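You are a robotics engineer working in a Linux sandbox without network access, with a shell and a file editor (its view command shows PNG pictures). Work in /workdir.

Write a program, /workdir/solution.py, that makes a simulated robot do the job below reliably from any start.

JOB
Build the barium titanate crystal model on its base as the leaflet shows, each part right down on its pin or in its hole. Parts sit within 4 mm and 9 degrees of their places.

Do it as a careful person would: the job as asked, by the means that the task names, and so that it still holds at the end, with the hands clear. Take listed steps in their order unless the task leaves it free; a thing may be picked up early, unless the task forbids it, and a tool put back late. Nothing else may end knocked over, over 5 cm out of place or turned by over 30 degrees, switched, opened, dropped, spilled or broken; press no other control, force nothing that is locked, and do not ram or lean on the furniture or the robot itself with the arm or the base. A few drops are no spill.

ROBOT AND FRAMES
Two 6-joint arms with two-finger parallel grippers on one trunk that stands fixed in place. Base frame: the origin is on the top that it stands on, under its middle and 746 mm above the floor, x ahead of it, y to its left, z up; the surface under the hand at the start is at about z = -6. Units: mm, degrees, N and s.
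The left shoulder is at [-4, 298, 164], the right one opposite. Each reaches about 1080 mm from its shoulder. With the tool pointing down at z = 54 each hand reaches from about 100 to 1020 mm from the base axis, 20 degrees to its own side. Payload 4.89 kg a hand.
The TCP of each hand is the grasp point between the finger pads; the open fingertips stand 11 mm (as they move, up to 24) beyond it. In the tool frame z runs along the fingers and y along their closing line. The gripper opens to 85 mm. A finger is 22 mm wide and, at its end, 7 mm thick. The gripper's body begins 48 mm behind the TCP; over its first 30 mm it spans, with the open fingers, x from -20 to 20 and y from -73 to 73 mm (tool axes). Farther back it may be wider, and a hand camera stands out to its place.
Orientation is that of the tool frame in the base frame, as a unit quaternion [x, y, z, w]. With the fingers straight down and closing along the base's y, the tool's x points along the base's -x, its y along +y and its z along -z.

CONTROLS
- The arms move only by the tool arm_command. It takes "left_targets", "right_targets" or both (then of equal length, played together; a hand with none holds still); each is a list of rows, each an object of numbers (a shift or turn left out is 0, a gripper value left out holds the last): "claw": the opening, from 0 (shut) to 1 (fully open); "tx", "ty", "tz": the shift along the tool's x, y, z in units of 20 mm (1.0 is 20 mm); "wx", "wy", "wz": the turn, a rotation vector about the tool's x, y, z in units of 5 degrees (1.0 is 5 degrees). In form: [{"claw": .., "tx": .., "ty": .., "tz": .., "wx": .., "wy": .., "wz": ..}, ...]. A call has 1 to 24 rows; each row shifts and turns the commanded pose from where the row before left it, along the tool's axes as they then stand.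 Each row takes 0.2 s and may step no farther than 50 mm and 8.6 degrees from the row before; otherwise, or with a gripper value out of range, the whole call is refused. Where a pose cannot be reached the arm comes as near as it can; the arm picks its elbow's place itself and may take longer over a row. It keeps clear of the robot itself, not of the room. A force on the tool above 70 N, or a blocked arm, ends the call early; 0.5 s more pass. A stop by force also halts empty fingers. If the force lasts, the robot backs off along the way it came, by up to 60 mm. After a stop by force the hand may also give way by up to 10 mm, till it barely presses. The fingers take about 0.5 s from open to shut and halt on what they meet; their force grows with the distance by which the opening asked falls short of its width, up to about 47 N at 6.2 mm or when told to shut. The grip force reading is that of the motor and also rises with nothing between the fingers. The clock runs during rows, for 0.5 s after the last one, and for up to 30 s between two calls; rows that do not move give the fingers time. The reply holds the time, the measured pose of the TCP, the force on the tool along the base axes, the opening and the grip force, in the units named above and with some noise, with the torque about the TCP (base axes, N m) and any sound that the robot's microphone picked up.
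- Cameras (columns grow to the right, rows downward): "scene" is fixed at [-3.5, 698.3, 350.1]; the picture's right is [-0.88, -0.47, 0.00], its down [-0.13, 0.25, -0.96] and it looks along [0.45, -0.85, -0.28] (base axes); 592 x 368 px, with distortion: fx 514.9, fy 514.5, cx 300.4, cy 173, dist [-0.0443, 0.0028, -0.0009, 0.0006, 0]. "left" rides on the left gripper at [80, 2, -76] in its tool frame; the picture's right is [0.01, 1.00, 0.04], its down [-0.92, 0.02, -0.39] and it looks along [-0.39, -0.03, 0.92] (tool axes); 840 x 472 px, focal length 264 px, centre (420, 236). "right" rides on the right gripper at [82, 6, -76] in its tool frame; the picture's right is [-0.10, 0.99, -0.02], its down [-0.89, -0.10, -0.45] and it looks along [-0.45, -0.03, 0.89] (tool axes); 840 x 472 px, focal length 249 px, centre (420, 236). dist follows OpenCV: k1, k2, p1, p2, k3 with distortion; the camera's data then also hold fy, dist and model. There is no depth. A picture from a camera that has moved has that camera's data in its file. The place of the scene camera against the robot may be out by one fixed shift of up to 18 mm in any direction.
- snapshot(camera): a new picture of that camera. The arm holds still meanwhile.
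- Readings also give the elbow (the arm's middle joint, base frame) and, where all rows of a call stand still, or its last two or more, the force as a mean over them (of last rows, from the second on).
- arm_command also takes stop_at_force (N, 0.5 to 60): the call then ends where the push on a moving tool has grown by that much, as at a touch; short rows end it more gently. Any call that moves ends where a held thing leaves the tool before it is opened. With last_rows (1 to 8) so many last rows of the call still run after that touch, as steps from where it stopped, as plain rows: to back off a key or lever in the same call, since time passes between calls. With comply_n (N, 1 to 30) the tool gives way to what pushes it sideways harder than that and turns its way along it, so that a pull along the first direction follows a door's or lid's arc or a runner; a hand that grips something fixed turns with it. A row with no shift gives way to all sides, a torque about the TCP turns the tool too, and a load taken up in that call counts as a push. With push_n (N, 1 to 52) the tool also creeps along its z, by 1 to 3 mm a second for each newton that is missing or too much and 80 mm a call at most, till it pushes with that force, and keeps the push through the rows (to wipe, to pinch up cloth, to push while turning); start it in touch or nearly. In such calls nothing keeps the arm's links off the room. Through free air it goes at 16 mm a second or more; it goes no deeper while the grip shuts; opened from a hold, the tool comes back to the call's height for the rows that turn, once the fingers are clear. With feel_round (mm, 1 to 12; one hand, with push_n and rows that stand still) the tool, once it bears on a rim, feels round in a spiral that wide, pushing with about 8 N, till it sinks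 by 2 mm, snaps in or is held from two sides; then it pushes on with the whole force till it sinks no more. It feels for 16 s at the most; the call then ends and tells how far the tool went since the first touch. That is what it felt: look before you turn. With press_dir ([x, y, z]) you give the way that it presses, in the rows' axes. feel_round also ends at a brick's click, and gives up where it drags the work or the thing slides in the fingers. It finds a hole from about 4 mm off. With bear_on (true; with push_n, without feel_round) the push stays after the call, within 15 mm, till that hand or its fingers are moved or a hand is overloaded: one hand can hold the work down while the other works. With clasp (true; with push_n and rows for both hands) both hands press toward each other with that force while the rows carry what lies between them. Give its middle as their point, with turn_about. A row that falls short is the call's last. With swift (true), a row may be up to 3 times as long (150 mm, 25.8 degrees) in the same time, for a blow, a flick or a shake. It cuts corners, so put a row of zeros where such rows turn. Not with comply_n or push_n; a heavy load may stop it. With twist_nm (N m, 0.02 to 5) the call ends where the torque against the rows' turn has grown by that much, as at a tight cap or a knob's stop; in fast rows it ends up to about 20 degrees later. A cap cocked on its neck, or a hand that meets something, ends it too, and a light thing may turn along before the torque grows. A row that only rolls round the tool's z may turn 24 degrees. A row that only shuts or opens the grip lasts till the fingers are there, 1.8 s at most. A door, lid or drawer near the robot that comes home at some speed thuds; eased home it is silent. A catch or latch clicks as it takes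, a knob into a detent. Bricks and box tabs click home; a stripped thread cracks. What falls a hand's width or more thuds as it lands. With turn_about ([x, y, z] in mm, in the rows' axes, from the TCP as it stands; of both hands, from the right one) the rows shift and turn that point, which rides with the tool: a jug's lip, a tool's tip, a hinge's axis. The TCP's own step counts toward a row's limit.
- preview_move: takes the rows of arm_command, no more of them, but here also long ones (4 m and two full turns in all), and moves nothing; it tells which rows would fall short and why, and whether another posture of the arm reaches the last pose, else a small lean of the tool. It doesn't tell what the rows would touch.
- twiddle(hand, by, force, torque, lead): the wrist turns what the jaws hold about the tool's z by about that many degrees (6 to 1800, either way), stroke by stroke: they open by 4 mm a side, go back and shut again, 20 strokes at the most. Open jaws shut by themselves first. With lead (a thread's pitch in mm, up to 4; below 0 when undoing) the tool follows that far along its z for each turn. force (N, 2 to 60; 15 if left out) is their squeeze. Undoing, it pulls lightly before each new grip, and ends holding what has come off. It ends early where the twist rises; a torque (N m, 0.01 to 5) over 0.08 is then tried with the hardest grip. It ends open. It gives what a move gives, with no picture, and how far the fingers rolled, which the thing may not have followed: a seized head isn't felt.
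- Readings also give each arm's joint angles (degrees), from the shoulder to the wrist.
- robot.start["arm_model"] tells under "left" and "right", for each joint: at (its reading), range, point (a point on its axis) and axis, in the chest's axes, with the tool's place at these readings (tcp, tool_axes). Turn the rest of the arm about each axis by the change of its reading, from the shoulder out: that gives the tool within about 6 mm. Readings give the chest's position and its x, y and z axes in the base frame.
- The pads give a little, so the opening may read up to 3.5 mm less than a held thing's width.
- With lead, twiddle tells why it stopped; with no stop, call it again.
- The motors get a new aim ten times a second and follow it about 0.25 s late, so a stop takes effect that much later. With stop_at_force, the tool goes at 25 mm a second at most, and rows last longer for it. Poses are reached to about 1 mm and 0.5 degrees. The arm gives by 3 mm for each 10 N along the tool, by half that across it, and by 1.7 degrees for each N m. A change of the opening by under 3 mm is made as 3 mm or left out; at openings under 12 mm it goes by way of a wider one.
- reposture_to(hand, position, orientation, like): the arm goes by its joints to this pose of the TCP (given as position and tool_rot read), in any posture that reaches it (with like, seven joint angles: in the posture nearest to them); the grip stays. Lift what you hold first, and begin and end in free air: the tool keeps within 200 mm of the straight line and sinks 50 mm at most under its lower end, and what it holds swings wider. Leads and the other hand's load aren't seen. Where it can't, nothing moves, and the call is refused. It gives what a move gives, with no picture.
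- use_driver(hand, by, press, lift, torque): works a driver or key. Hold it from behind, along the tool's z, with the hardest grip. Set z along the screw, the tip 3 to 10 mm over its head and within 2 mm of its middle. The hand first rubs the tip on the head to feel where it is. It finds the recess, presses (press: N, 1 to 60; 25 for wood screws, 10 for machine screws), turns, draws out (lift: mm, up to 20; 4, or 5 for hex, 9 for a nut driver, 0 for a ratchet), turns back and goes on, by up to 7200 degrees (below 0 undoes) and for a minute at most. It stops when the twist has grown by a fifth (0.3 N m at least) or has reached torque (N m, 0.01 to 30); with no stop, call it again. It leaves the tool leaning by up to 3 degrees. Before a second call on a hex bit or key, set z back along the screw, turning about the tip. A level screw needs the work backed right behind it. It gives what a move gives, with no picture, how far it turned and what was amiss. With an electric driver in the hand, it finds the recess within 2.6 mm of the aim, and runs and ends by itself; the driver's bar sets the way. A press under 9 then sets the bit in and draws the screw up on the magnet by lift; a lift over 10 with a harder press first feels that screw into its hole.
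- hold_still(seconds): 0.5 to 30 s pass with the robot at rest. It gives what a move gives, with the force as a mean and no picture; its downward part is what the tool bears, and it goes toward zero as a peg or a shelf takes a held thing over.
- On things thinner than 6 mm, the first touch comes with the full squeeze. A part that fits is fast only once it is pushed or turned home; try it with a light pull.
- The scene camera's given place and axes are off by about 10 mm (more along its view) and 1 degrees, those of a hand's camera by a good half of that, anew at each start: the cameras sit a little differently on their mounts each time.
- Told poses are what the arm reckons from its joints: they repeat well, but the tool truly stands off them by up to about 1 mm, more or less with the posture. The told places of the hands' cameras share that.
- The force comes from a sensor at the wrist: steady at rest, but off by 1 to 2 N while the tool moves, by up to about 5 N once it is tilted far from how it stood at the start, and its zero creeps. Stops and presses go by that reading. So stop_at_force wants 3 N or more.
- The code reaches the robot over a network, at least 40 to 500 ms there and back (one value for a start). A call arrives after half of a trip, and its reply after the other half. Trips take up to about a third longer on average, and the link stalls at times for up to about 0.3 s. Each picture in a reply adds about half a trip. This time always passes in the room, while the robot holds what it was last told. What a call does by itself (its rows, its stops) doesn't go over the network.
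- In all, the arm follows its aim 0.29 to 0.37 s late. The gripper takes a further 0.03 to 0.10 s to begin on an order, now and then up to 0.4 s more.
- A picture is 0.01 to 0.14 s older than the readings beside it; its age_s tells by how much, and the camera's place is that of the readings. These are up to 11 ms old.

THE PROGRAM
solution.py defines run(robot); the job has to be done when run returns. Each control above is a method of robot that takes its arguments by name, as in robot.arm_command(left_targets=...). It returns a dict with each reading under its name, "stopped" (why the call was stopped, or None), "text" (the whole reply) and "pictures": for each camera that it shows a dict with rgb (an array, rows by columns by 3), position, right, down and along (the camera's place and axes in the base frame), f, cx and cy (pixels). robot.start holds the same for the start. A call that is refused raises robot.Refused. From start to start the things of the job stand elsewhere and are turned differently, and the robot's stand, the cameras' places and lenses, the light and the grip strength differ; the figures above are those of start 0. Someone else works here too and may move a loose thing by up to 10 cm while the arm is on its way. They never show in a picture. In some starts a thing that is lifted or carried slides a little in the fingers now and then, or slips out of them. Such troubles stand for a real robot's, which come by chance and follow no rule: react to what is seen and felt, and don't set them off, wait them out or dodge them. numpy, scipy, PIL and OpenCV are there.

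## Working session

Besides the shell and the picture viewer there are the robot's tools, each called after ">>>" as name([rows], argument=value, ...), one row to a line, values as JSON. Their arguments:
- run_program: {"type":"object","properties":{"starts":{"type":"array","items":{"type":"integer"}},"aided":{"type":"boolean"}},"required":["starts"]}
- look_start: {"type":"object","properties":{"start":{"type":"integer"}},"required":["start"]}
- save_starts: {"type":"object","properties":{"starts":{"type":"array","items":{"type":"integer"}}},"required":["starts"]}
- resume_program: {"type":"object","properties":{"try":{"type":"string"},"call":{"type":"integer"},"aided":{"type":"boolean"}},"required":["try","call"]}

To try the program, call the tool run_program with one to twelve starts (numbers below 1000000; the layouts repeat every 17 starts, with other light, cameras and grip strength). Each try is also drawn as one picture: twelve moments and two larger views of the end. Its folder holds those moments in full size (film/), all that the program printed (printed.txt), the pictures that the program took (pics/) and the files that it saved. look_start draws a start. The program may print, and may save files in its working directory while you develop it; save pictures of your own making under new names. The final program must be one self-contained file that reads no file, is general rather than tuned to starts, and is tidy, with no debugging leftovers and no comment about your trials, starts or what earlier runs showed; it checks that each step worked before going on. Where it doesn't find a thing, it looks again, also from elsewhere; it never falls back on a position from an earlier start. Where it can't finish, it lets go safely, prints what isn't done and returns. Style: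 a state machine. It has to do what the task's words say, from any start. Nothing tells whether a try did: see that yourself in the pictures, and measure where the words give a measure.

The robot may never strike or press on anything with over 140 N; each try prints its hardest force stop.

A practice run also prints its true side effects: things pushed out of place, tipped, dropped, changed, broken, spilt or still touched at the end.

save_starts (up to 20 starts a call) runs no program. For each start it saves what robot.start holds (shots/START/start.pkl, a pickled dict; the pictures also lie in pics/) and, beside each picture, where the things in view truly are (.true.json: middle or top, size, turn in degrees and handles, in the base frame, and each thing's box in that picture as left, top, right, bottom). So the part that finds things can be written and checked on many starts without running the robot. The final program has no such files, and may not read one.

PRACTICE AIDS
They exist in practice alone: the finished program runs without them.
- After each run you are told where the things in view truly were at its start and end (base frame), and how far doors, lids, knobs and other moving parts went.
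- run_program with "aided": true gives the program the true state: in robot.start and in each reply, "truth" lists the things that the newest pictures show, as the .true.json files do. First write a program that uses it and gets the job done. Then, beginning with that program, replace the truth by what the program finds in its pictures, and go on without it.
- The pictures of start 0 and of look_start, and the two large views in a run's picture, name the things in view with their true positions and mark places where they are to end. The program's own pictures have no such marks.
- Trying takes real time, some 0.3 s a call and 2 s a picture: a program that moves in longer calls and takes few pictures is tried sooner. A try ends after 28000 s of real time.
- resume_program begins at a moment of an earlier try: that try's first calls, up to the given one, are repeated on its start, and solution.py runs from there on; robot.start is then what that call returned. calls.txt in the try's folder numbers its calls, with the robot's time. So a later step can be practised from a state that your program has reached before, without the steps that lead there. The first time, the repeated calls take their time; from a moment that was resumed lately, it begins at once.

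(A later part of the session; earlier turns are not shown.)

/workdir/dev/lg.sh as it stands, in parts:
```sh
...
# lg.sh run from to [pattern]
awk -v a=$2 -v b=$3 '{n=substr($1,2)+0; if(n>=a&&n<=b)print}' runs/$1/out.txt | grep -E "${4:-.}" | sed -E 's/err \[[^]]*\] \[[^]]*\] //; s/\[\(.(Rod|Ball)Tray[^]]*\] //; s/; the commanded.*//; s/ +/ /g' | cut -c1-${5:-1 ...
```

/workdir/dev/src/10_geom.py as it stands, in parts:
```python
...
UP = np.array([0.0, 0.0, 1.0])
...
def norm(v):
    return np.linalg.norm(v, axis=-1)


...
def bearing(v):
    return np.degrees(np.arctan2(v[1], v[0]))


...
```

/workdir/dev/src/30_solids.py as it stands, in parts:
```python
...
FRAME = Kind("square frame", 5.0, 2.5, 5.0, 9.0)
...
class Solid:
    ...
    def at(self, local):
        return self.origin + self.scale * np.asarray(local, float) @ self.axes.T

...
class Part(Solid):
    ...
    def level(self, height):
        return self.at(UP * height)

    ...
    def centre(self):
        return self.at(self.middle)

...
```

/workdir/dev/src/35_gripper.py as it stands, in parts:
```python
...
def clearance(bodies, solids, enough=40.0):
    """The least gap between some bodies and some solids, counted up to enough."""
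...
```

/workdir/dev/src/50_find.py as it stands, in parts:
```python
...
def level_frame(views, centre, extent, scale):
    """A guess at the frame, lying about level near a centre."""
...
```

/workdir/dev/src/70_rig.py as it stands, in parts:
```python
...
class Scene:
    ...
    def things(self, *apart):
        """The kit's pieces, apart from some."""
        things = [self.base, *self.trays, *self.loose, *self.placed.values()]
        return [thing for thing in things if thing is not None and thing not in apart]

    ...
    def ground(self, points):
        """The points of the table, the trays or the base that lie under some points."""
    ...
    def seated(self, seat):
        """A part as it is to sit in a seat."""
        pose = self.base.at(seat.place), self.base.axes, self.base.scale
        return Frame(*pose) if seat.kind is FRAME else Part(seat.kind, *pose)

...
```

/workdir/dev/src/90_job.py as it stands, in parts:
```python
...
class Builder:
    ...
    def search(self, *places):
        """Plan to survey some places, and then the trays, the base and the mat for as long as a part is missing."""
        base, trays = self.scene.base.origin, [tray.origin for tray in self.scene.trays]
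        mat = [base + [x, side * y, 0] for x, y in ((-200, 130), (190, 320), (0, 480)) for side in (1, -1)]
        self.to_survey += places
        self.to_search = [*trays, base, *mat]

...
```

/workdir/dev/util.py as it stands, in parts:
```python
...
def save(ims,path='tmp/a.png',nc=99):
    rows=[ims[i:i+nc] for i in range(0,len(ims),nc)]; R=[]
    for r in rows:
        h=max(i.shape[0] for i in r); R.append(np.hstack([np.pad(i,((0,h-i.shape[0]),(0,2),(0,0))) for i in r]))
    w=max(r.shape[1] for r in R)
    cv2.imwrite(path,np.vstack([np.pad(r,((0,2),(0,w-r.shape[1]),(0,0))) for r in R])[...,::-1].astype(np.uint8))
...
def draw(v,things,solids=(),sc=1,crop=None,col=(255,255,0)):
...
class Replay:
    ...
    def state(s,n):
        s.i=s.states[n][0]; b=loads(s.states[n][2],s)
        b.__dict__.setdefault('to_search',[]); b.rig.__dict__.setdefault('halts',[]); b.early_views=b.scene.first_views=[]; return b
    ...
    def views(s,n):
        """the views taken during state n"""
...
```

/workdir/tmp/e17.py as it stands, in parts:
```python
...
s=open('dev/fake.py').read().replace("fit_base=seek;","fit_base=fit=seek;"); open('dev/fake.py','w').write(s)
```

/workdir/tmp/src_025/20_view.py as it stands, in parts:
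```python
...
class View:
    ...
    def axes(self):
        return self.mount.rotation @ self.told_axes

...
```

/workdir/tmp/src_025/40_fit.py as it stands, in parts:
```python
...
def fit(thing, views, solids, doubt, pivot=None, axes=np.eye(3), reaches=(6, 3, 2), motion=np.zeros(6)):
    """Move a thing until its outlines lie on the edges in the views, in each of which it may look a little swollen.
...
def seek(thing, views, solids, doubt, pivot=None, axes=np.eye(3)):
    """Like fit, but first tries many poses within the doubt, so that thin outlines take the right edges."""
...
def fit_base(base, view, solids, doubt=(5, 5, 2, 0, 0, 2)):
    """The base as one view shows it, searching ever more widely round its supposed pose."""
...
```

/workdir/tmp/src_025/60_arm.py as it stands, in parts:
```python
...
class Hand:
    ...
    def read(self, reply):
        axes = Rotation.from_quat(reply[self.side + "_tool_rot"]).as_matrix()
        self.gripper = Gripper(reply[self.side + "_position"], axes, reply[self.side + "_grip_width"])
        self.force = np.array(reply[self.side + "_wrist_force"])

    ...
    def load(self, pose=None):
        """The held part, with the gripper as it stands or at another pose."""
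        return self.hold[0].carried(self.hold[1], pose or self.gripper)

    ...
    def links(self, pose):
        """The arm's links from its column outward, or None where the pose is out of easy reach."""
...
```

>>> run_program(starts=[3,6,7,8,10,11,13,15], aided=true)

```text
start 3: the program ran to its end; ended at 2994 s after 1524 calls; force stops 0; side effects: cell frame was dropped, not set down; picture: runs/026_start3/film.png
truly, at the start (base frame, mm): crystal model base middle [372.0, 19.0, 11.0], turned -97.0 degrees; green ball middle [282.0, 410.0, 19.0], turned 150.0 degrees; green ball middle [332.0, 392.0, 19.0], turned -32.0 degrees; corner rod middle [256.0, -283.0, 56.0], turned 37.0 degrees; green ball middle [255.0, 355.0, 19.0], turned -84.0 degrees; green ball middle [342.0, 337.0, 19.0], turned -145.0 degrees; corner rod middle [278.0, -301.0, 56.0], turned -83.0 degrees; green ball middle [276.0, 259.0, 19.0], turned -78.0 degrees; green ball middle [324.0, 289.0, 19.0], turned 170.0 degrees; corner rod middle [344.0, -328.0, 56.0], turned 19.0 degrees; green ball middle [261.0, 213.0, 19.0], turned 176.0 degrees; green ball middle [331.0, 186.0, 19.0], turned -127.0 degrees; corner rod middle [409.0, -284.0, 56.0], turned -134.0 degrees; stalked red ball middle [247.0, -363.0, 48.0], turned -91.0 degrees; stalked red ball middle [283.0, -366.0, 46.0], turned -45.0 degrees; stalked red ball middle [360.0, -364.0, 48.0], turned -91.0 degrees
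truly, at the end (base frame, mm): crystal model base middle [372.0, 20.0, 11.0], turned -97.0 degrees; green ball middle [282.0, 410.0, 19.0], turned 150.0 degrees; green ball middle [380.0, 373.0, 19.0], turned -76.0 degrees; green ball middle [255.0, 355.0, 19.0], turned -84.0 degrees; green ball middle [334.0, -189.0, 19.0], turned 179.0 degrees; corner rod middle [303.0, -303.0, 58.0], turned -136.0 degrees; green ball middle [277.0, 259.0, 19.0], turned -78.0 degrees; green ball middle [324.0, 289.0, 19.0], turned 170.0 degrees; corner rod middle [416.0, -304.0, 58.0], turned 46.0 degrees; green ball middle [434.0, 69.0, 30.0], turned 101.0 degrees; green ball middle [421.0, -43.0, 30.0], turned -70.0 degrees; corner rod middle [359.0, -365.0, 56.0], turned -104.0 degrees; stalked red ball middle [302.0, -363.0, 48.0], turned -150.0 degrees; stalked red ball middle [373.0, 202.0, 46.0], turned 0.0 degrees; stalked red ball middle [360.0, -303.0, 50.0], turned -46.0 degrees; stalked red ball middle [247.0, -301.0, 50.0], turned -42.0 degrees
carry: the left arm was stopped on its way
grasp: the fingers met something beside the stalked red ball
DROP 6 stalked red ball [ 6. 56. 76.] 276
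carry: slip
grasp: the square frame is not in the fingers
DROP 15 square frame [-13. -51. 172.] 496
carry: slip
approach: a square frame is no longer where it was
shove: no square frame is within reach
shove: no square frame is within reach
shove: no square frame is within reach
shove: no square frame is within reach
shove: no square frame is within reach
lay_down: the left arm was stopped on its way
Not fitted: green ball, green ball, stalked red ball, stalked red ball, stalked red ball, stalked red ball, blue centre ball, drilled red ball, corner rod, corner rod, corner rod, corner rod, square frame, green ball, green ball, green ball, green ball
finish: the left arm was stopped on its way

start 6: the program ran to its end; ended at 2082 s after 1574 calls; force stops 0; side effects: none; picture: runs/026_start6/film.png
truly, at the start (base frame, mm): crystal model base middle [380.0, -115.0, 10.0], turned -72.0 degrees; green ball middle [424.0, -496.0, 18.0], turned 59.0 degrees; green ball middle [353.0, -508.0, 18.0], turned -152.0 degrees; corner rod middle [441.0, 224.0, 56.0], turned 91.0 degrees; green ball middle [421.0, -403.0, 18.0], turned 13.0 degrees; green ball middle [380.0, -421.0, 18.0], turned -31.0 degrees; corner rod middle [376.0, 236.0, 55.0], turned -21.0 degrees; green ball middle [414.0, -346.0, 18.0], turned -157.0 degrees; green ball middle [368.0, -359.0, 18.0], turned -169.0 degrees; corner rod middle [318.0, 237.0, 55.0], turned 72.0 degrees; green ball middle [443.0, -283.0, 18.0], turned -28.0 degrees; green ball middle [395.0, -285.0, 18.0], turned 158.0 degrees; corner rod middle [258.0, 240.0, 55.0], turned 3.0 degrees; stalked red ball middle [411.0, 287.0, 44.0], turned -106.0 degrees; stalked red ball middle [371.0,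 291.0, 44.0], turned -74.0 degrees; stalked red ball middle [315.0, 277.0, 44.0], turned 98.0 degrees
truly, at the end (base frame, mm): crystal model base middle [380.0, -115.0, 10.0], turned -72.0 degrees; green ball middle [416.0, -45.0, 28.0], turned 59.0 degrees; green ball middle [-20.0, -223.0, 8.0], turned 56.0 degrees; corner rod middle [417.0, -45.0, 82.0], turned 91.0 degrees; green ball middle [310.0, -78.0, 140.0], turned 73.0 degrees; green ball middle [310.0, -79.0, 28.0], turned -45.0 degrees; corner rod middle [310.0, -79.0, 81.0], turned -18.0 degrees; green ball middle [451.0, -151.0, 140.0], turned -127.0 degrees; green ball middle [417.0, -46.0, 140.0], turned -169.0 degrees; corner rod middle [451.0, -151.0, 81.0], turned 72.0 degrees; green ball middle [344.0, -186.0, 28.0], turned -87.0 degrees; green ball middle [451.0, -152.0, 28.0], turned 158.0 degrees; corner rod middle [344.0, -186.0, 81.0], turned 4.0 degrees; stalked red ball middle [434.0, -98.0, 56.0], turned -106.0 degrees; stalked red ball middle [363.0, -62.0, 56.0], turned 149.0 degrees; stalked red ball middle [327.0, -133.0, 56.0], turned 38.0 degrees
DROP 6 stalked red ball [-16.  83. 186.] 198
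carry: slip
DROP 13 corner rod [-23. 265. 106.] 371
carry: slip
DROP 18 green ball [-68.   8. 160.] 504
carry: slip
shove: no green ball is within reach
shove: no green ball is within reach
shove: no green ball is within reach
shove: no green ball is within reach
shove: no green ball is within reach
shove: no green ball is within reach
shove: no green ball is within reach
shove: no green ball is within reach
shove: no green ball is within reach
Not fitted: green ball

start 7: the program ran to its end; ended at 1033 s after 602 calls; force stops 0; side effects: cell side was dropped, not set down; picture: runs/026_start7/film.png
truly, at the start (base frame, mm): crystal model base middle [345.0, 10.0, 10.0], turned -87.0 degrees; green ball middle [400.0, -366.0, 18.0], turned 104.0 degrees; green ball middle [353.0, -343.0, 18.0], turned -136.0 degrees; corner rod middle [408.0, 347.0, 57.0], turned -58.0 degrees; green ball middle [432.0, -266.0, 18.0], turned 173.0 degrees; green ball middle [340.0, -292.0, 18.0], turned 95.0 degrees; corner rod middle [378.0, 337.0, 57.0], turned 64.0 degrees; green ball middle [405.0, -218.0, 18.0], turned 95.0 degrees; green ball middle [335.0, -224.0, 18.0], turned -172.0 degrees; corner rod middle [295.0, 349.0, 57.0], turned -126.0 degrees; green ball middle [380.0, -138.0, 18.0], turned -104.0 degrees; green ball middle [322.0, -174.0, 18.0], turned -80.0 degrees; corner rod middle [236.0, 377.0, 57.0], turned -3.0 degrees; stalked red ball middle [430.0, 417.0, 47.0], turned 89.0 degrees; stalked red ball middle [371.0, 419.0, 47.0], turned 89.0 degrees; stalked red ball middle [294.0, 405.0, 45.0], turned 178.0 degrees
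truly, at the end (base frame, mm): crystal model base middle [344.0, 10.0, 10.0], turned -87.0 degrees; green ball middle [289.0, -51.0, 146.0], turned 43.0 degrees; green ball middle [281.0, 65.0, 146.0], turned -61.0 degrees; corner rod middle [406.0, -45.0, 85.0], turned -58.0 degrees; green ball middle [282.0, 65.0, 29.0], turned 174.0 degrees; green ball middle [289.0, -52.0, 29.0], turned -174.0 degrees; corner rod middle [400.0, 72.0, 85.0], turned -165.0 degrees; green ball middle [406.0, -45.0, 29.0], turned 109.0 degrees; green ball middle [406.0, -45.0, 146.0], turned -49.0 degrees; corner rod middle [282.0, 65.0, 85.0], turned -127.0 degrees; green ball middle [399.0, 72.0, 29.0], turned -105.0 degrees; green ball middle [400.0, 72.0, 146.0], turned -125.0 degrees; corner rod middle [289.0, -52.0, 85.0], turned 27.0 degrees; stalked red ball middle [341.0, 68.0, 58.0], turned 89.0 degrees; stalked red ball middle [402.0, 13.0, 58.0], turned 89.0 degrees; stalked red ball middle [347.0, -49.0, 58.0], turned -152.0 degrees
DROP 4 green ball [-56. -62.  51.] 154
carry: slip
DROP 8 stalked red ball [-59.  -3.  78.] 298
carry: slip
DROP 11 corner rod [ 42. 238. 109.] 370
carry: slip
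The model is built.

start 8: the program ran to its end; ended at 3954 s after 1822 calls; force stops 0; side effects: none; picture: runs/026_start8/film.png
truly, at the start (base frame, mm): crystal model base middle [318.0, -133.0, 13.0], turned -92.0 degrees; green ball middle [248.0, 244.0, 21.0], turned -124.0 degrees; green ball middle [307.0, 219.0, 21.0], turned 126.0 degrees; corner rod middle [193.0, -432.0, 63.0], turned -99.0 degrees; green ball middle [244.0, 194.0, 21.0], turned -76.0 degrees; green ball middle [316.0, 169.0, 21.0], turned 69.0 degrees; corner rod middle [252.0, -441.0, 63.0], turned -99.0 degrees; green ball middle [239.0, 104.0, 21.0], turned 53.0 degrees; green ball middle [302.0, 120.0, 21.0], turned 99.0 degrees; corner rod middle [334.0, -444.0, 61.0], turned -166.0 degrees; green ball middle [234.0, 34.0, 21.0], turned 168.0 degrees; green ball middle [315.0, 47.0, 21.0], turned 107.0 degrees; corner rod middle [371.0, -458.0, 63.0], turned -99.0 degrees; stalked red ball middle [183.0, -496.0, 51.0], turned -99.0 degrees; stalked red ball middle [243.0, -505.0, 51.0], turned -99.0 degrees; stalked red ball middle [285.0, -516.0, 49.0], turned -69.0 degrees
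truly, at the end (base frame, mm): crystal model base middle [318.0, -131.0, 13.0], turned -93.0 degrees; green ball middle [262.0, -68.0, 152.0], turned -136.0 degrees; green ball middle [382.0, -75.0, 152.0], turned 73.0 degrees; corner rod middle [376.0, -193.0, 90.0], turned -172.0 degrees; green ball middle [256.0, -188.0, 32.0], turned -16.0 degrees; green ball middle [256.0, -188.0, 152.0], turned 7.0 degrees; corner rod middle [256.0, -188.0, 90.0], turned -75.0 degrees; green ball middle [381.0, -74.0, 32.0], turned 52.0 degrees; green ball middle [376.0, -193.0, 152.0], turned -42.0 degrees; corner rod middle [262.0, -68.0, 90.0], turned 131.0 degrees; green ball middle [376.0, -194.0, 32.0], turned 168.0 degrees; green ball middle [262.0, -68.0, 32.0], turned 62.0 degrees; corner rod middle [382.0, -74.0, 90.0], turned -12.0 degrees; stalked red ball middle [258.0, -128.0, 62.0], turned 17.0 degrees; stalked red ball middle [321.0, -71.0, 62.0], turned -117.0 degrees; stalked red ball middle [378.0, -134.0, 62.0], turned -69.0 degrees
DROP 6 stalked red ball [  34. -311.  159.] 286
carry: slip
approach: a corner rod is no longer where it was
align: the base can't be made out
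align: the base can't be made out
align: the base can't be made out
align: the base can't be made out
DROP 13 corner rod [-57.  63. 119.] 555
carry: slip
shove: no corner rod is within reach
shove: no corner rod is within reach
shove: no corner rod is within reach
DROP 19 green ball [-63. -57. 188.] 1085
carry: slip
survey: the right arm was stopped on its way
survey: the right arm was stopped on its way
align: the corner rod is not over its seat
The model is built.

start 10: the program ran to its end; ended at 1596 s after 848 calls; force stops 0; side effects: none; picture: runs/026_start10/film.png
truly, at the start (base frame, mm): crystal model base middle [381.0, -28.0, 14.0], turned -91.0 degrees; green ball middle [232.0, -214.0, 22.0], turned 16.0 degrees; green ball middle [301.0, -218.0, 22.0], turned -62.0 degrees; corner rod middle [298.0, 201.0, 62.0], turned -97.0 degrees; green ball middle [229.0, -261.0, 22.0], turned 172.0 degrees; green ball middle [286.0, -264.0, 22.0], turned -23.0 degrees; corner rod middle [355.0, 193.0, 62.0], turned -97.0 degrees; green ball middle [246.0, -340.0, 22.0], turned 26.0 degrees; green ball middle [302.0, -327.0, 22.0], turned 31.0 degrees; corner rod middle [398.0, 191.0, 60.0], turned -80.0 degrees; green ball middle [221.0, -415.0, 22.0], turned -161.0 degrees; green ball middle [309.0, -419.0, 22.0], turned -99.0 degrees; corner rod middle [448.0, 182.0, 60.0], turned -33.0 degrees; stalked red ball middle [290.0, 139.0, 51.0], turned -97.0 degrees; stalked red ball middle [347.0, 132.0, 51.0], turned -97.0 degrees; stalked red ball middle [382.0, 140.0, 49.0], turned -26.0 degrees
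truly, at the end (base frame, mm): crystal model base middle [381.0, -28.0, 14.0], turned -91.0 degrees; green ball middle [437.0, -86.0, 147.0], turned 76.0 degrees; green ball middle [437.0, -86.0, 33.0], turned -92.0 degrees; corner rod middle [325.0, 31.0, 87.0], turned -98.0 degrees; green ball middle [324.0, -84.0, 147.0], turned 112.0 degrees; green ball middle [325.0, 31.0, 33.0], turned 6.0 degrees; corner rod middle [439.0, 28.0, 87.0], turned 144.0 degrees; green ball middle [440.0, 28.0, 147.0], turned 27.0 degrees; green ball middle [323.0, -84.0, 33.0], turned -13.0 degrees; corner rod middle [437.0, -86.0, 87.0], turned -80.0 degrees; green ball middle [325.0, 30.0, 147.0], turned 34.0 degrees; green ball middle [440.0, 28.0, 33.0], turned -84.0 degrees; corner rod middle [323.0, -84.0, 87.0], turned -34.0 degrees; stalked red ball middle [382.0, 30.0, 61.0], turned -127.0 degrees; stalked red ball middle [380.0, -85.0, 61.0], turned -127.0 degrees; stalked red ball middle [324.0, -27.0, 61.0], turned 34.0 degrees
DROP 6 stalked red ball [-35. 101.  77.] 193
carry: slip
DROP 10 drilled red ball [-10. -84. 164.] 403
carry: slip
DROP 11 corner rod [-13. 197. 107.] 572
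carry: slip
insert: the green ball did not go right down
insert: the green ball did not go right down
The model is built.

start 11: the simulator could not run this start; take another

start 13: the program ran to its end; ended at 2848 s after 1360 calls; force stops 0; side effects: none; picture: runs/026_start13/film.png
truly, at the start (base frame, mm): crystal model base middle [396.0, 6.0, 12.0], turned -87.0 degrees; green ball middle [251.0, 399.0, 20.0], turned -2.0 degrees; green ball middle [329.0, 397.0, 20.0], turned -62.0 degrees; corner rod middle [276.0, -305.0, 60.0], turned -85.0 degrees; green ball middle [282.0, 314.0, 20.0], turned 85.0 degrees; green ball middle [329.0, 318.0, 20.0], turned -59.0 degrees; corner rod middle [352.0, -285.0, 58.0], turned -151.0 degrees; green ball middle [249.0, 263.0, 20.0], turned 102.0 degrees; green ball middle [323.0, 234.0, 20.0], turned 79.0 degrees; corner rod middle [392.0, -295.0, 60.0], turned -85.0 degrees; green ball middle [237.0, 197.0, 20.0], turned -97.0 degrees; green ball middle [311.0, 165.0, 20.0], turned 47.0 degrees; corner rod middle [465.0, -274.0, 58.0], turned 79.0 degrees; stalked red ball middle [282.0, -368.0, 49.0], turned -85.0 degrees; stalked red ball middle [328.0, -388.0, 47.0], turned -82.0 degrees; stalked red ball middle [397.0, -358.0, 49.0], turned -85.0 degrees
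truly, at the end (base frame, mm): crystal model base middle [397.0, 6.0, 12.0], turned -87.0 degrees; green ball middle [342.0, -54.0, 147.0], turned -2.0 degrees; green ball middle [452.0, 66.0, 147.0], turned -33.0 degrees; corner rod middle [342.0, -55.0, 86.0], turned -122.0 degrees; green ball middle [458.0, -49.0, 31.0], turned 85.0 degrees; green ball middle [342.0, -55.0, 31.0], turned -60.0 degrees; corner rod middle [458.0, -49.0, 86.0], turned -150.0 degrees; green ball middle [336.0, 60.0, 31.0], turned 102.0 degrees; green ball middle [458.0, -50.0, 147.0], turned 119.0 degrees; corner rod middle [452.0, 66.0, 86.0], turned -85.0 degrees; green ball middle [452.0, 66.0, 31.0], turned -98.0 degrees; green ball middle [336.0, 61.0, 147.0], turned 92.0 degrees; corner rod middle [336.0, 61.0, 86.0], turned 79.0 degrees; stalked red ball middle [455.0, 8.0, 60.0], turned -40.0 degrees; stalked red ball middle [339.0, 3.0, 60.0], turned 151.0 degrees; stalked red ball middle [394.0, 63.0, 60.0], turned -130.0 degrees
DROP 6 stalked red ball [ -70. -393.  133.] 199
carry: slip
DROP 11 corner rod [-118. -303.  218.] 356
carry: slip
shove: no corner rod is within reach
shove: no corner rod is within reach
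shove: no corner rod is within reach
shove: no corner rod is within reach
shove: no corner rod is within reach
shove: no corner rod is within reach
DROP 17 green ball [ 61. -55. 164.] 1279
carry: slip
The model is built.

start 15: the program ran to its end; ended at 1909 s after 1074 calls; force stops 0; side effects: none; picture: runs/026_start15/film.png
truly, at the start (base frame, mm): crystal model base middle [295.0, -84.0, 8.0], turned -95.0 degrees; green ball middle [333.0, -436.0, 16.0], turned 83.0 degrees; green ball middle [245.0, -434.0, 16.0], turned 166.0 degrees; corner rod middle [411.0, 233.0, 55.0], turned 149.0 degrees; green ball middle [314.0, -387.0, 16.0], turned 137.0 degrees; green ball middle [269.0, -377.0, 16.0], turned 80.0 degrees; corner rod middle [356.0, 232.0, 55.0], turned -64.0 degrees; green ball middle [342.0, -337.0, 16.0], turned -112.0 degrees; green ball middle [263.0, -294.0, 16.0], turned -147.0 degrees; corner rod middle [319.0, 235.0, 57.0], turned 88.0 degrees; green ball middle [357.0, -251.0, 16.0], turned -149.0 degrees; green ball middle [287.0, -241.0, 16.0], turned -98.0 degrees; corner rod middle [241.0, 221.0, 55.0], turned 1.0 degrees; stalked red ball middle [451.0, 281.0, 44.0], turned 8.0 degrees; stalked red ball middle [385.0, 283.0, 44.0], turned 73.0 degrees; stalked red ball middle [322.0, 299.0, 46.0], turned 88.0 degrees
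truly, at the end (base frame, mm): crystal model base middle [295.0, -83.0, 8.0], turned -95.0 degrees; green ball middle [241.0, -20.0, 27.0], turned -2.0 degrees; green ball middle [240.0, -20.0, 145.0], turned 167.0 degrees; corner rod middle [358.0, -29.0, 83.0], turned 149.0 degrees; green ball middle [232.0, -136.0, 27.0], turned 144.0 degrees; green ball middle [359.0, -29.0, 145.0], turned 72.0 degrees; corner rod middle [241.0, -20.0, 83.0], turned -65.0 degrees; green ball middle [348.0, -146.0, 27.0], turned -143.0 degrees; green ball middle [348.0, -146.0, 145.0], turned -134.0 degrees; corner rod middle [232.0, -136.0, 83.0], turned 36.0 degrees; green ball middle [358.0, -29.0, 27.0], turned -143.0 degrees; green ball middle [232.0, -136.0, 145.0], turned -157.0 degrees; corner rod middle [348.0, -146.0, 83.0], turned 1.0 degrees; stalked red ball middle [300.0, -25.0, 57.0], turned 8.0 degrees; stalked red ball middle [236.0, -78.0, 57.0], turned 73.0 degrees; stalked red ball middle [290.0, -142.0, 57.0], turned 118.0 degrees
DROP 2 green ball [ 50. -70.  50.] 111
carry: slip
DROP 5 stalked red ball [-20. 366. 103.] 201
carry: slip
insert: the drilled red ball did not go right down
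DROP 12 corner rod [ 26. 289. 219.] 394
carry: slip
shove: no corner rod is within reach
shove: no corner rod is within reach
shove: no corner rod is within reach
shove: no corner rod is within reach
grasp: the green ball is not in the fingers
The model is built.
```

```bash
cd /workdir; show(){ n=$(grep -n "$2" runs/$1/out.txt | sed -n "${5:-1}p" | cut -d: -f1); echo "--- $1"; sed -n "$((n-$3)),$((n+$4))p" runs/$1/out.txt | sed -E 's/err \[[^]]*\] \[[^]]*\] //; s/; the commanded.*//; s/ +/ /g' | cut -c1-170; }; show 026_start3 'frame is not in the fingers' 7 0; show 026_start15 'ball is not in the fingers' 7 0; show 026_start8 'stopped on its way' 2 0;  show 026_start8 'stopped on its way' 2 0 2; show 026_start3 'stopped on its way' 3 6 2; grep -B1 "base can't" runs/026_start8/out.txt | grep '\] base' | cut -c1-100
```

```text
--- 026_start3
[465] right 4 t 841.80 [ 384.89 -198.17 87.97] F [ 0.9 -0.3 0.1] w 21.20 None 
[466] sighted square frame [ 0.21 -0.06 -0.58] 0.80 211 -85.73 [ 0. -0.02 -1. ] 20.71
[466] neighbours sq0.59
[466] == GRASP 15 #111 cpu 158
[467] right 12 t 846.20 [ 385.12 -198.6 32.41] F [0.6 0.1 0.7] w 21.20 None 
[468] right 2 t 847.70 [ 385.14 -198.42 32.47] F [ 0.7 -0.1 0.7] w 5.60 None 
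[469] right 5 t 849.80 [ 385.16 -198.29 60.48] F [ 0.8 -0.5 0.3] w 0.00 stopped in row 5 (right hand): the held thing left the tool
[469] !! the square frame is not in the fingers 
--- 026_start15
[1013] right 4 t 1812.90 [ 312.97 -202.07 87.85] F [-0.1 0. 0.3] w 52.00 None 
[1014] sighted green ball [ 0.04 -0.01 -0. ] 0.64 64 90.03 [ 0. 0.26 -0.97] 51.31
[1014] neighbours gr0.64
[1014] == GRASP 19 #192 cpu 496
[1015] right 12 t 1816.90 [ 313.01 -202.07 32.85] F [-0.1 0. 0.1] w 52.00 None 
[1016] right 2 t 1818.50 [ 313.13 -202.14 32.92] F [-0.2 0.1 -0.1] w 34.70 None 
[1017] right 5 t 1820.20 [ 313.21 -202.22 60.95] F [-0.1 -0.1 -0.2] w 0.00 stopped in row 5 (right hand): the held thing left the tool
[1017] !! the green ball is not in the fingers 
--- 026_start8
[1425] right 15 t 3146.80 [ 180.25 -259.2 258.21] F [-1. 0.8 -0.1] w 85.00 None 
[1428] right 24 t 3152.00 [ 224.82 -489.12 220.13] F [0.2 1.7 0. ] w 85.00 stopped in row 15 (right hand): the arm was blocked (upper arm on something outside)
[1428] !! the right arm was stopped on its way 
--- 026_start8
[1429] == SURVEY 6 #310 cpu 823
[1431] right 24 t 3156.60 [ 163.7 -252.08 394.63] F [ 0.9 -0.7 -0.8] w 85.00 stopped in row 3 (right hand): the arm was blocked (upper arm on something outside)
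[1431] !! the right arm was stopped on its way 
--- 026_start3
[1518] == LAY_DOWN 3 #280 cpu 794
[1520] right 6 t 2985.20 [ 368.14 -276.31 460. ] F [0.8 1.3 0.5] w 49.60 None 
[1522] left 24 t 2991.70 [ 333.17 -200.95 52.37] F [-0.6 2.3 15.6] w 0.00 None 
[1522] !! the left arm was stopped on its way 
[1522] == FINISH 3 #281 cpu 795
[1524] left 21 t 2993.70 [350. 299.1 300. ] F [0.3 1.4 0.8] w 0.00 stopped in row 4 (left hand): the held thing left the tool
[1524] !! the left arm was stopped on its way 
[1524] real 4246.09
[444] base [-84.58 161.87   1.38] 0.17 69 [-0.41 -0.28 -0.19] 1.00 53
[452] base [-86.1  159.68   1.55] 0.18 67 [-0.26  0.01  0.31] 0.93 70
[460] base [-138.    117.82    0.23] 0.13 67 [-0.25  0.02  0.28] 0.93 70
[472] base [ 110.98 -123.25   -1.59] 0.15 66 [-0.47 -0.66 -0.5 ] 0.99 102
```

```bash
cd /workdir && python - <<'E'
import glob,re,numpy as np
rows=[]
for f in sorted(glob.glob('runs/025*/out.txt')+glob.glob('runs/026*/out.txt')+glob.glob('runs/016*/out.txt')):
    L=open(f).read().splitlines(); n=None
    for l in L:
        m=re.search(r'== ALIGN (\d+) #(\d+)',l)
        if m: n=int(m.group(1)); st=m.group(2); b=None
        m=re.search(r'bearer \[([^]]*)\] (\S+) (\S+) (\d+)',l)
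        if m: b=(np.array(m.group(1).split(),float),float(m.group(3)),int(m.group(4)))
        m=re.search(r'depth0 \[([^]]*)\]',l)
        if m and n and b and (n>15 or n==10):
            rows.append((f[5:17],st,n,*b,float(m.group(1).split()[2])>2.5)); b=None
for lo,hi in ((10,10),(16,19)):
    R=[r for r in rows if lo<=r[2]<=hi]
    d=np.array([np.hypot(*r[3][:2]) for r in R]); print(len(R),np.percentile(d,[50,75,90,95,100]).round(2))
    for r in R:
        if np.hypot(*r[3][:2])>1.5 or r[-1]: print(*r)
E
```

```text
29 [0.68 0.99 1.39 2.09 3.05]
016_start151 66 10 [ 1.15  1.4  -0.17] 0.7 154 False
026_start15/ 79 10 [-0.04  2.27  0.27] 0.74 166 True
026_start15/ 83 10 [2.43 1.84 0.07] 0.67 291 False
105 [0.65 1.06 1.42 1.91 2.75]
025_start206 109 17 [0.51 1.77 0.08] 0.74 160 True
025_start214 103 16 [-0.05  2.31  0.32] 0.6 173 True
025_start215 128 19 [1.93 0.02 0.07] 0.7 159 False
026_start10/ 159 17 [0.3  2.4  0.13] 0.63 109 True
026_start10/ 163 17 [1.23 2.46 0.33] 0.74 191 True
026_start15/ 188 18 [-2.12 -0.3   0.03] 0.63 138 True
026_start6/o 115 16 [ 0.59 -1.9   0.27] 0.64 179 False
```

```bash
cd /workdir && for a in 025_start206:109 025_start214:103 026_start10:159 026_start15:188 026_start15:79; do r=${a%:*}; s=${a#*:}; echo "-- $a"; awk -v s="#$s " 'index($0,s){f=1} f&&/== APPROACH/{exit} f' runs/$r/out.txt | grep -E '\] (load|bearer|depth|offset|base)' | sed -E 's/^\[[0-9]+\] //; s/ +/ /g' | grep -v '^base' | tr '\n' '|' | sed 's/|load/\nload/g'; echo; done | cut -c1-200
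```

```text
-- 025_start206:109
load [ 0.3 0.26 -0.81] [-0.46 0.87 -0.11] 0.85 79|bearer [0.51 1.77 0.08] 0.76 0.74 160|depth0 [-0.32 0.34 10.73]|depth [ 2.58 -0.06 10.93]
load [-0.31 0.12 -0.04] [-0.35 0.4 -0.09] 0.84 80|offset [ 3.17 1.91 10.62] 0.30
load [ 0.19 -0.02 0.22] [-0.3 -0.06 -0.08] 0.82 100|bearer [-0.27 0.26 0.08] 0.18 0.72 264|depth0 [ 0.23 -0.15 0.23]
load [ 0.46 -0.09 0.03] [0.08 0.53 0.02] 0.84 101|offset [-0.3 0.07 0.33] 0.55|offset [ 0.02 0.2 -0.25] 0.40|
-- 025_start214:103
load [-1.75 -0.09 1. ] [-0.61 -0.75 -0.17] 0.86 90|bearer [-0.05 2.31 0.32] 1.03 0.60 173|depth0 [0.08 0.33 9.73]|depth [3.18 0.03 9.83]
load [-0.17 -0.13 -0.33] [-0.13 -0.51 -0.04] 0.89 83|offset [3.16 2.12 9.72] 0.72
load [ 0.13 -0.1 0.17] [-0.11 0.18 -0.03] 0.88 111|bearer [ 0.67 -0.18 0.1 ] 0.28 0.73 258|depth0 [ 0.14 0.21 -0.83]
load [ 0.75 0.2 -0.11] [-0.4 0.08 -0.11] 0.72 115|offset [ 0.42 -0.29 -0.51] 0.31|offset [ 0.09 -0.08 -0.85] 0.31|
-- 026_start10:159
load [ 0.59 0.07 -0.91] [-0.27 1.29 -0.06] 0.89 87|bearer [0.3 2.4 0.13] 0.99 0.63 109|depth0 [ 0.83 -0.14 10.9 ]|depth [ 3.53 0.16 10.9 ]
load [0.27 0.32 0.36] [-0.22 0.1 -0.06] 0.96 75|offset [ 3.7 2.91 10.65] 0.37
load [-0.08 0. 0.17] [-0.17 -0.09 -0.04] 0.89 106|bearer [1.23 2.46 0.33] 1.37 0.74 191|depth0 [-0.05 -0.18 10.5 ]|depth [ 2.95 -0.88 10.4 ]
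load [-0.23 0.28 0.22] [-0.02 0.06 -0.01] 0.92 105|offset [ 4.38 1.89 10.14] 0.07
load [-0.26 0.11 -0.87] [-0.13 -0.08 -0.03] 0.92 105|bearer [0.64 0.52 0.09] 0.26 0.67 225|depth0 [0.01 0.52 0.3 ]
load [ 0.76 -1.15 0.82] [ 0.09 -0.14 0.02] 0.79 89|offset [-0.44 0.02 0.09] 0.18|offset [ 0.06 0.22 -0.49] 0.10|
-- 026_start15:188
load [ 0.24 0.11 -0.43] [-0. 0.77 0. ] 0.76 106|bearer [-2.12 -0.3 0.03] 0.99 0.63 138|depth0 [-0.08 -0.5 10.38]|depth [ 1.42 -1.5 -0.32]
load [ 0. -0.19 -0.17] [-0.14 0.04 -0.04] 0.75 110|offset [-0.57 -1.96 -0.11] 0.34|offset [-0.4 -0.24 -0.05] 0.24|
-- 026_start15:79
load [-0. -0.71 0.46] [0.24 0.64 0.21] 0.86 83|bearer [-0.04 2.27 0.27] 1.08 0.74 166|depth0 [-0.49 0.33 12.24]|depth [ 1.71 0.43 12.14]
load [ 0.22 0.27 -0.5 ] [-0.02 0.14 -0.02] 0.84 80|offset [ 1.85 2.93 12.43] 0.18
load [-0.22 0.13 0.36] [0.06 0.51 0.05] 0.80 105|bearer [2.43 1.84 0.07] 1.51 0.67 291|depth0 [-0.54 -0.35 0. ]
load [0.01 0.03 0.11] [0.02 1.1 0.02] 0.78 108|offset [2.03 1.37 0.06] 1.38|offset [ 1.1 0.69 -0.71] 0.50|
```

```bash
cd /workdir && cat > dev/t43.py <<'E'
exec(open('dev/util.py').read())
ims=[]
for a in sys.argv[1:]:
    run,n=a.split(':'); n=int(n)
    r=Replay('runs/'+run); b=r.state(n+1); vs=r.views(n)[-2:]; sc=b.scene; part=b.hand.load()
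    th,own=(fit_base(sc.base,v,[*sc.things(sc.base),part]) for v in vs); vs[0].offset=own.thing.origin-th.thing.origin
    goal=sc.seated(b.seat); mouth=goal.origin+b.seat.entry*goal.scale*UP
    be=[p for p in sc.placed.values() if norm(p.level(p.kind.length)-mouth)<6][0]
    f=seek(be,vs,[*sc.things(be),part],[.5,.5,.5,1,1,0]); print(a,f.thing.level(be.kind.length)-mouth,[ (v.eye-mouth).round() for v in vs],vs[0].offset)
    ims+=[draw(v,[f.thing,part],[*sc.things(be),part],sc=3,crop=(mouth-[0,0,15],190,230)) for v in vs]
save(ims,nc=4)
E
python dev/t43.py 025_start206:109 025_start214:103 026_start10:159 026_start15:188
```

```text
025_start206:109 [0.98 2.47 0.05] [array([-113., -162.,   33.]), array([-52.,  -1., 148.])] [-0.06 -0.46 -0.6 ]
025_start214:103 [-0.02  2.05  0.35] [array([-33., 189.,  38.]), array([-60.,  -0., 145.])] [-0.07 -0.67 -0.89]
026_start10:159 [0.29 2.4  0.13] [array([-24., 293.,  16.]), array([-64.,   2., 158.])] [-0.5  -0.33 -0.49]
026_start15:188 [-2.08 -0.3   0.02] [array([194.,  -1., 122.]), array([-51.,  -2., 137.])] [ 0.37 -0.58  0.32]
```

View /workdir/tmp/a.png

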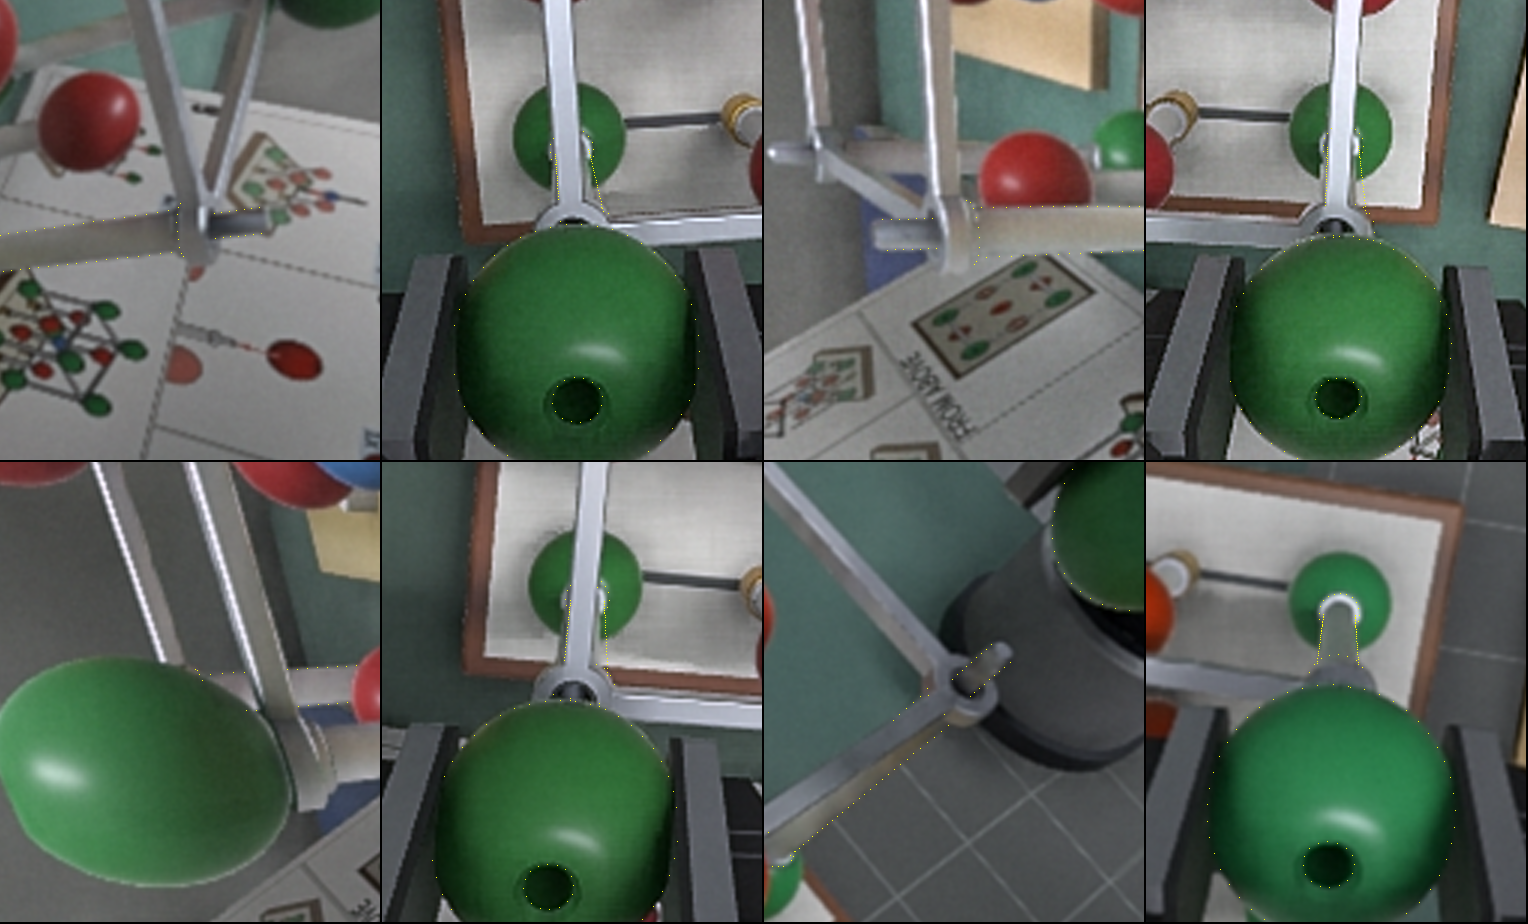

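```bash
cd /workdir && cat > dev/t44.py <<'E'
exec(open('dev/util.py').read())
r=Replay('runs/026_start8'); n=max(i for i,s in enumerate(r.states) if s[0]<1427); b=r.state(n); h=b.rig.hands[1]
for t in b.scene.room: print(t.origin,t.half,round(bearing(t.axes[:,0])))
for c in (1427,1430):
    rep=r.calls[c][2]; h.read(rep); print(h.gripper.origin,h.gripper.axis,rep['right_elbow'],rep['right_joint angles'],rep['stopped'])
    L=h.links(h.gripper); print([(l.start.round(),l.end.round()) for l in L[1:3]],[round(clearance(L,[t],200)) for t in b.scene.room])
r=Replay('runs/026_start3')
n=[i for i,s in enumerate(r.states) if s[0]>496 and s[1]=='SURVEY'][0]; ims=[]
last=[i for i,s in enumerate(r.states) if s[1]=='SURVEY' and r.states[i+1][0]-s[0]>5]
for m in (n,[k for k in last if norm((r.views(k)[0].eye-r.state(k).scene.base.origin)[:2])<260][-1]):
    b=r.state(m+1); vs=r.views(m)
    ims+=[draw(v,[p for p in b.scene.loose if p.kind is FRAME],sc=1.4,crop=(b.scene.base.at([0,0,40]),250,200)) for v in vs[:3]]
save(ims,nc=3)
E
python dev/t44.py; grep -E 'frame \[|== (UNDO|GRASP)|sighted|!!' runs/026_start3/out.txt | awk '{n=substr($1,2)+0; if(n>496)print}' | grep -vE 'GRASP' | sed -E 's/ +/ /g' | cut -c1-70 | uniq | head -24
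```

```text
[ 318.13 -132.69  -55.48] [2000. 2000.   50.] 0
[ 577.66 -156.63  128.36] [161.32 226.72  21.8 ] 2
[ 873.35 -104.28   -5.48] [ 200. 2000. 1500.] 2
[362.04 705.16  -5.48] [ 200. 2000.  350.] 87
[ 291.99 -881.24   -5.48] [ 200. 2000. 1500.] -92
[ 215.  -409.5  409.5] [-0.1   0.27 -0.96] [-71.1, -151.1, 465.9] [-62.7, -44.7, 0.0, 103.4, 41.9, 87.9, -23.8] stopped in row 15 (right hand): the arm was blocked (upper arm on something outside); the commanded pose is now the measured one
[(array([ 183., -357.,  164.]), array([ 45., -91., 466.])), (array([ 45., -91., 466.]), array([ -71., -151.,  466.]))] [104, 200, 200, 200, 152]
[ 215.  -408.5  423.3] [-0.1   0.27 -0.96] [-70.0, -156.0, 470.9] [-62.5, -43.8, 0.0, 101.0, 40.5, 88.0, -23.6] stopped in row 3 (right hand): the arm was blocked (upper arm on something outside); the commanded pose is now the measured one
[(array([ 182., -356.,  164.]), array([ 45., -95., 471.])), (array([ 45., -95., 471.]), array([ -71., -156.,  471.]))] [104, 200, 200, 200, 154]
[512] frame [365.54 -78.44 12.51] 1.79 0.34 659
[512] frame [ 303.77 -173.79 3.46] 0.37 0.24 762
[512] frame [349.28 47.23 -5.72] 0.00 0.00 0
[512] frame [326.64 174.65 119.82] 0.39 0.12 508
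[512] frame [261.78 1.81 136.29] 0.96 0.11 606
[524] frame [170.82 159.91 15.82] 0.76 0.13 409
[524] frame [400.48 371.05 -1.63] 0.28 0.36 516
[524] frame [397.28 370.81 -7.04] 0.22 0.57 82
[524] frame [191.24 176.72 119.9 ] 0.66 0.15 278
[524] frame [301.63 190.12 137.94] 1.26 0.19 558
[536] frame [363.11 -83.88 13.29] 0.77 0.39 717
[536] frame [ 303.78 -173.6 4.44] 1.01 0.29 818
[536] frame [ 306.58 -168.47 -3.85] 1.54 0.43 250
[536] frame [ 384.34 -315.82 124.09] 2.56 0.12 917
[536] frame [ 372.96 -489.21 136.73] 0.23 0.03 343
[548] frame [341.89 49.82 11.1 ] 1.93 0.28 496
[548] frame [351.18 43.39 3.69] 0.00 0.00 0
[548] frame [199.32 105.16 -7.13] 0.53 0.19 896
[548] frame [ 75.14 166.14 123.22] 0.26 0.16 490
[548] frame [273.29 125.42 136.58] 0.99 0.21 792
[563] frame [366.74 -79.37 10.13] 3.94 0.44 704
[563] frame [ 303.98 -173.41 5.16] 0.71 0.30 808
[563] frame [ 288.26 -192.04 -5.27] 0.26 0.35 54
[563] frame [ 282.87 -176.56 122.2 ] 0.46 0.11 575
```

View /workdir/tmp/a.png

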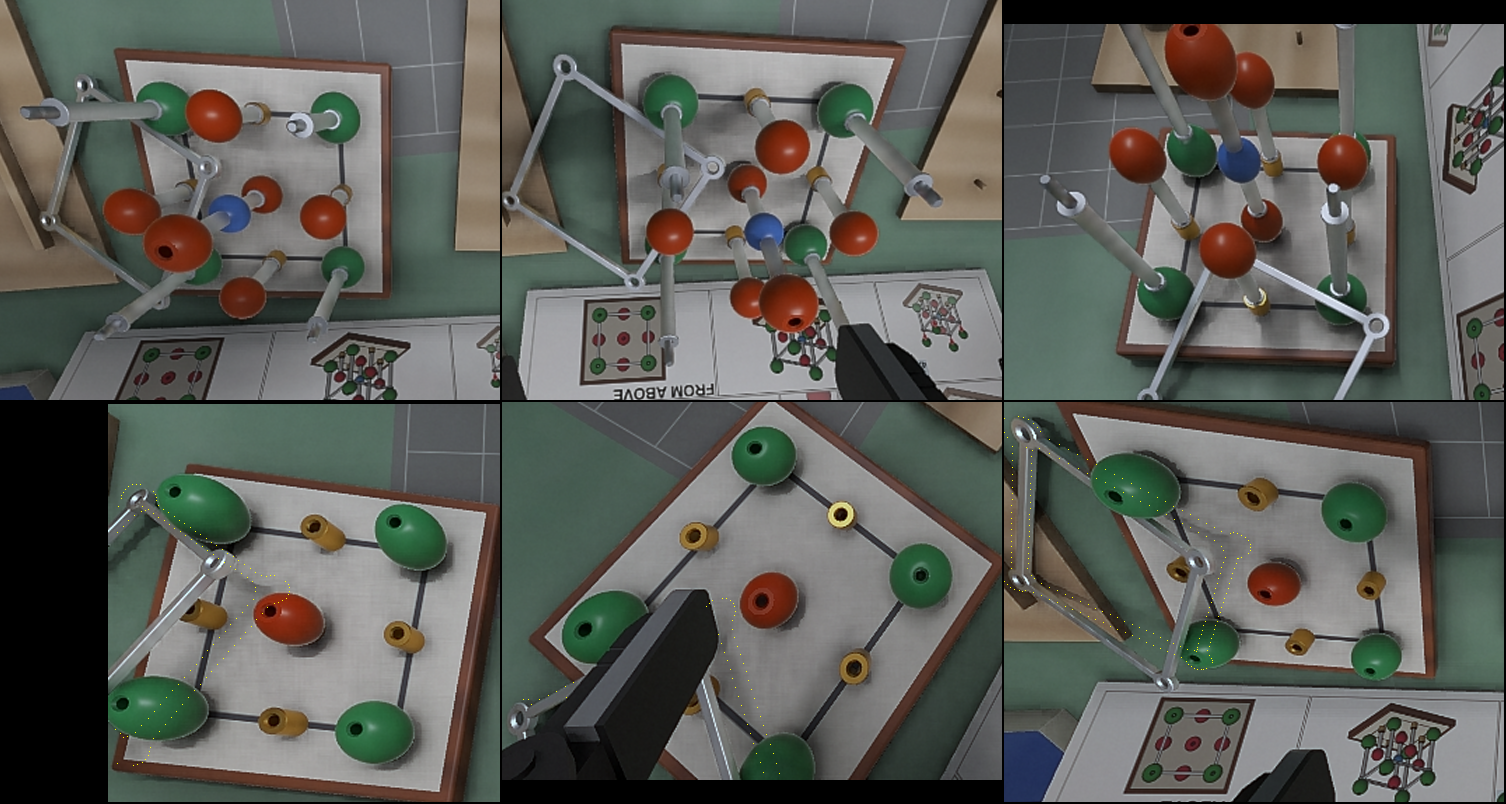

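```bash
cd /workdir && cat > dev/t45.py <<'E'
exec(open('dev/util.py').read())
import time
note=lambda *a:0
for a in sys.argv[1:]:
    run,c=a.split(':'); r=Replay('runs/'+run)
    ns=[i for i,s in enumerate(r.states[:-1]) if s[0]>int(c) and s[1]=='SURVEY' and r.states[i+1][0]-s[0]>5][:4]
    for n in ns:
        b=r.state(n); sc=b.scene; vs=r.views(n); centre=sc.ground((b.to_survey+b.to_search)[0]); k=sc.base.scale; t=time.time(); out=[]
        solids=[x for x in sc.things() if getattr(x,'kind',0) is not FRAME]
        for v,h in product(vs,(25,80,141)):
            g=level_frame([v],np.r_[centre[:2],sc.base.table+h*k],250,k)
            f=fit(g,[v],solids,[10,10,20,10,10,5],g.centre,reaches=(12,8,5,3))
            f2=seek(f.thing,vs,solids,[2,2,4,3,3,1],g.centre)
            f2=seek(f2.thing,vs,solids,[1,1,1,1,1,1],g.centre)
            out.append((round(f2.support,2),f2.count,round(f.support,2),(f2.thing.centre-sc.base.origin).round(),round(f2.thing.tilt)))
        out=sorted([o for o in out if o[1]>300],key=lambda o:-o[0])
        print(a,n,(centre-sc.base.origin).round(),round(time.time()-t),*[' '.join(map(str,o))+' |' for o in out[:3]])
E
grep -m1 'stopped on its way' runs/016_start151/out.txt; (python dev/t45.py 026_start3:496 > tmp/o1.txt & python dev/t45.py 022_start12:1108 016_start151:$(grep -m1 'stopped on its way' runs/016_start151/out.txt | tr -dc 0-9) > tmp/o2.txt; wait); cat tmp/o1.txt tmp/o2.txt; ls runs/026_start8/film | head -20
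```

```text
[384] !! the left arm was stopped on its way 
026_start3:496 119 [ -7. -26.   0.] 14 0.7 774 0.75 [  -6. -101.   13.] 20 | 0.49 432 0.33 [  -3. -101.   -8.] 2 | 0.23 796 0.34 [  -7. -111.   62.] 14 |
026_start3:496 120 [-27. 284. -11.] 17 0.2 697 0.21 [ 27. 337.   0.] 15 | 0.19 915 0.17 [ 34. 347.  -3.] 6 | 0.19 440 0.23 [-154.  151.   63.] 7 |
026_start3:496 121 [ -39. -280.  -11.] 20 0.91 837 0.7 [  -7. -101.   13.] 20 | 0.4 742 0.49 [  -8. -103.    2.] 2 | 0.34 631 0.34 [-10. -91.   0.] 34 |
026_start3:496 122 [-200.  130.  -20.] 14 0.21 803 0.31 [-61.  40.  30.] 8 | 0.21 828 0.34 [-103.   41.   75.] 5 | 0.19 700 0.18 [-125.   28.   -9.] 18 |
022_start12:1108 178 [0. 1. 0.] 14 0.7 725 0.44 [  7.  -4. 127.] 10 | 0.7 725 0.59 [  7.  -4. 127.] 10 | 0.32 469 0.2 [   1. -174.  -11.] 3 |
022_start12:1108 179 [  9. 286. -10.] 19 0.23 620 0.32 [-55. 127. 119.] 4 | 0.2 728 0.09 [ 43. 368.  -6.] 8 | 0.19 824 0.42 [ 13. 131.  94.] 2 |
022_start12:1108 180 [  46. -257.  -10.] 18 0.26 852 0.34 [   3. -178.   -2.] 4 | 0.24 833 0.21 [ 60. -97.  55.] 22 | 0.24 743 0.39 [  64. -105.  111.] 3 |
022_start12:1108 181 [-200.  130.  -20.] 14 0.3 459 0.61 [-33.  35.   5.] 13 | 0.26 579 0.39 [-43.  40.  16.] 19 | 0.24 779 0.41 [-43.  67.  51.] 1 |
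016_start151:384 97 [-0. -0.  0.] 16 0.33 340 0.04 [ -7. -29.  -1.] 1 | 0.24 717 0.44 [ 18. -42.  30.] 13 | 0.24 739 0.25 [22. 44. 51.] 2 |
016_start151:384 98 [ 52. 274. -12.] 19 0.28 538 0.24 [-125.  203.  -34.] 7 | 0.24 700 0.34 [ 28. 135.  99.] 6 | 0.21 862 0.26 [ 81. 258.  12.] 7 |
016_start151:384 99 [ -27. -259.  -12.] 21 0.24 896 0.12 [ 109. -141.    7.] 22 | 0.21 648 0.19 [ 102. -154.  -13.] 1 | 0.2 826 0.39 [  40. -106.  102.] 1 |
016_start151:384 100 [-200.  130.  -21.] 15 0.25 880 0.32 [-69. 125. 102.] 9 | 0.2 681 0.16 [-114.  204.  -30.] 7 | 0.18 693 0.17 [-91. -22. 109.] 7 |
00_0s.png
01_96s.png
02_171s.png
03_353s.png
04_680s.png
05_1053s.png
06_1302s.png
07_1782s.png
08_2453s.png
09_3196s.png
10_3545s.png
11_3954s.png
```

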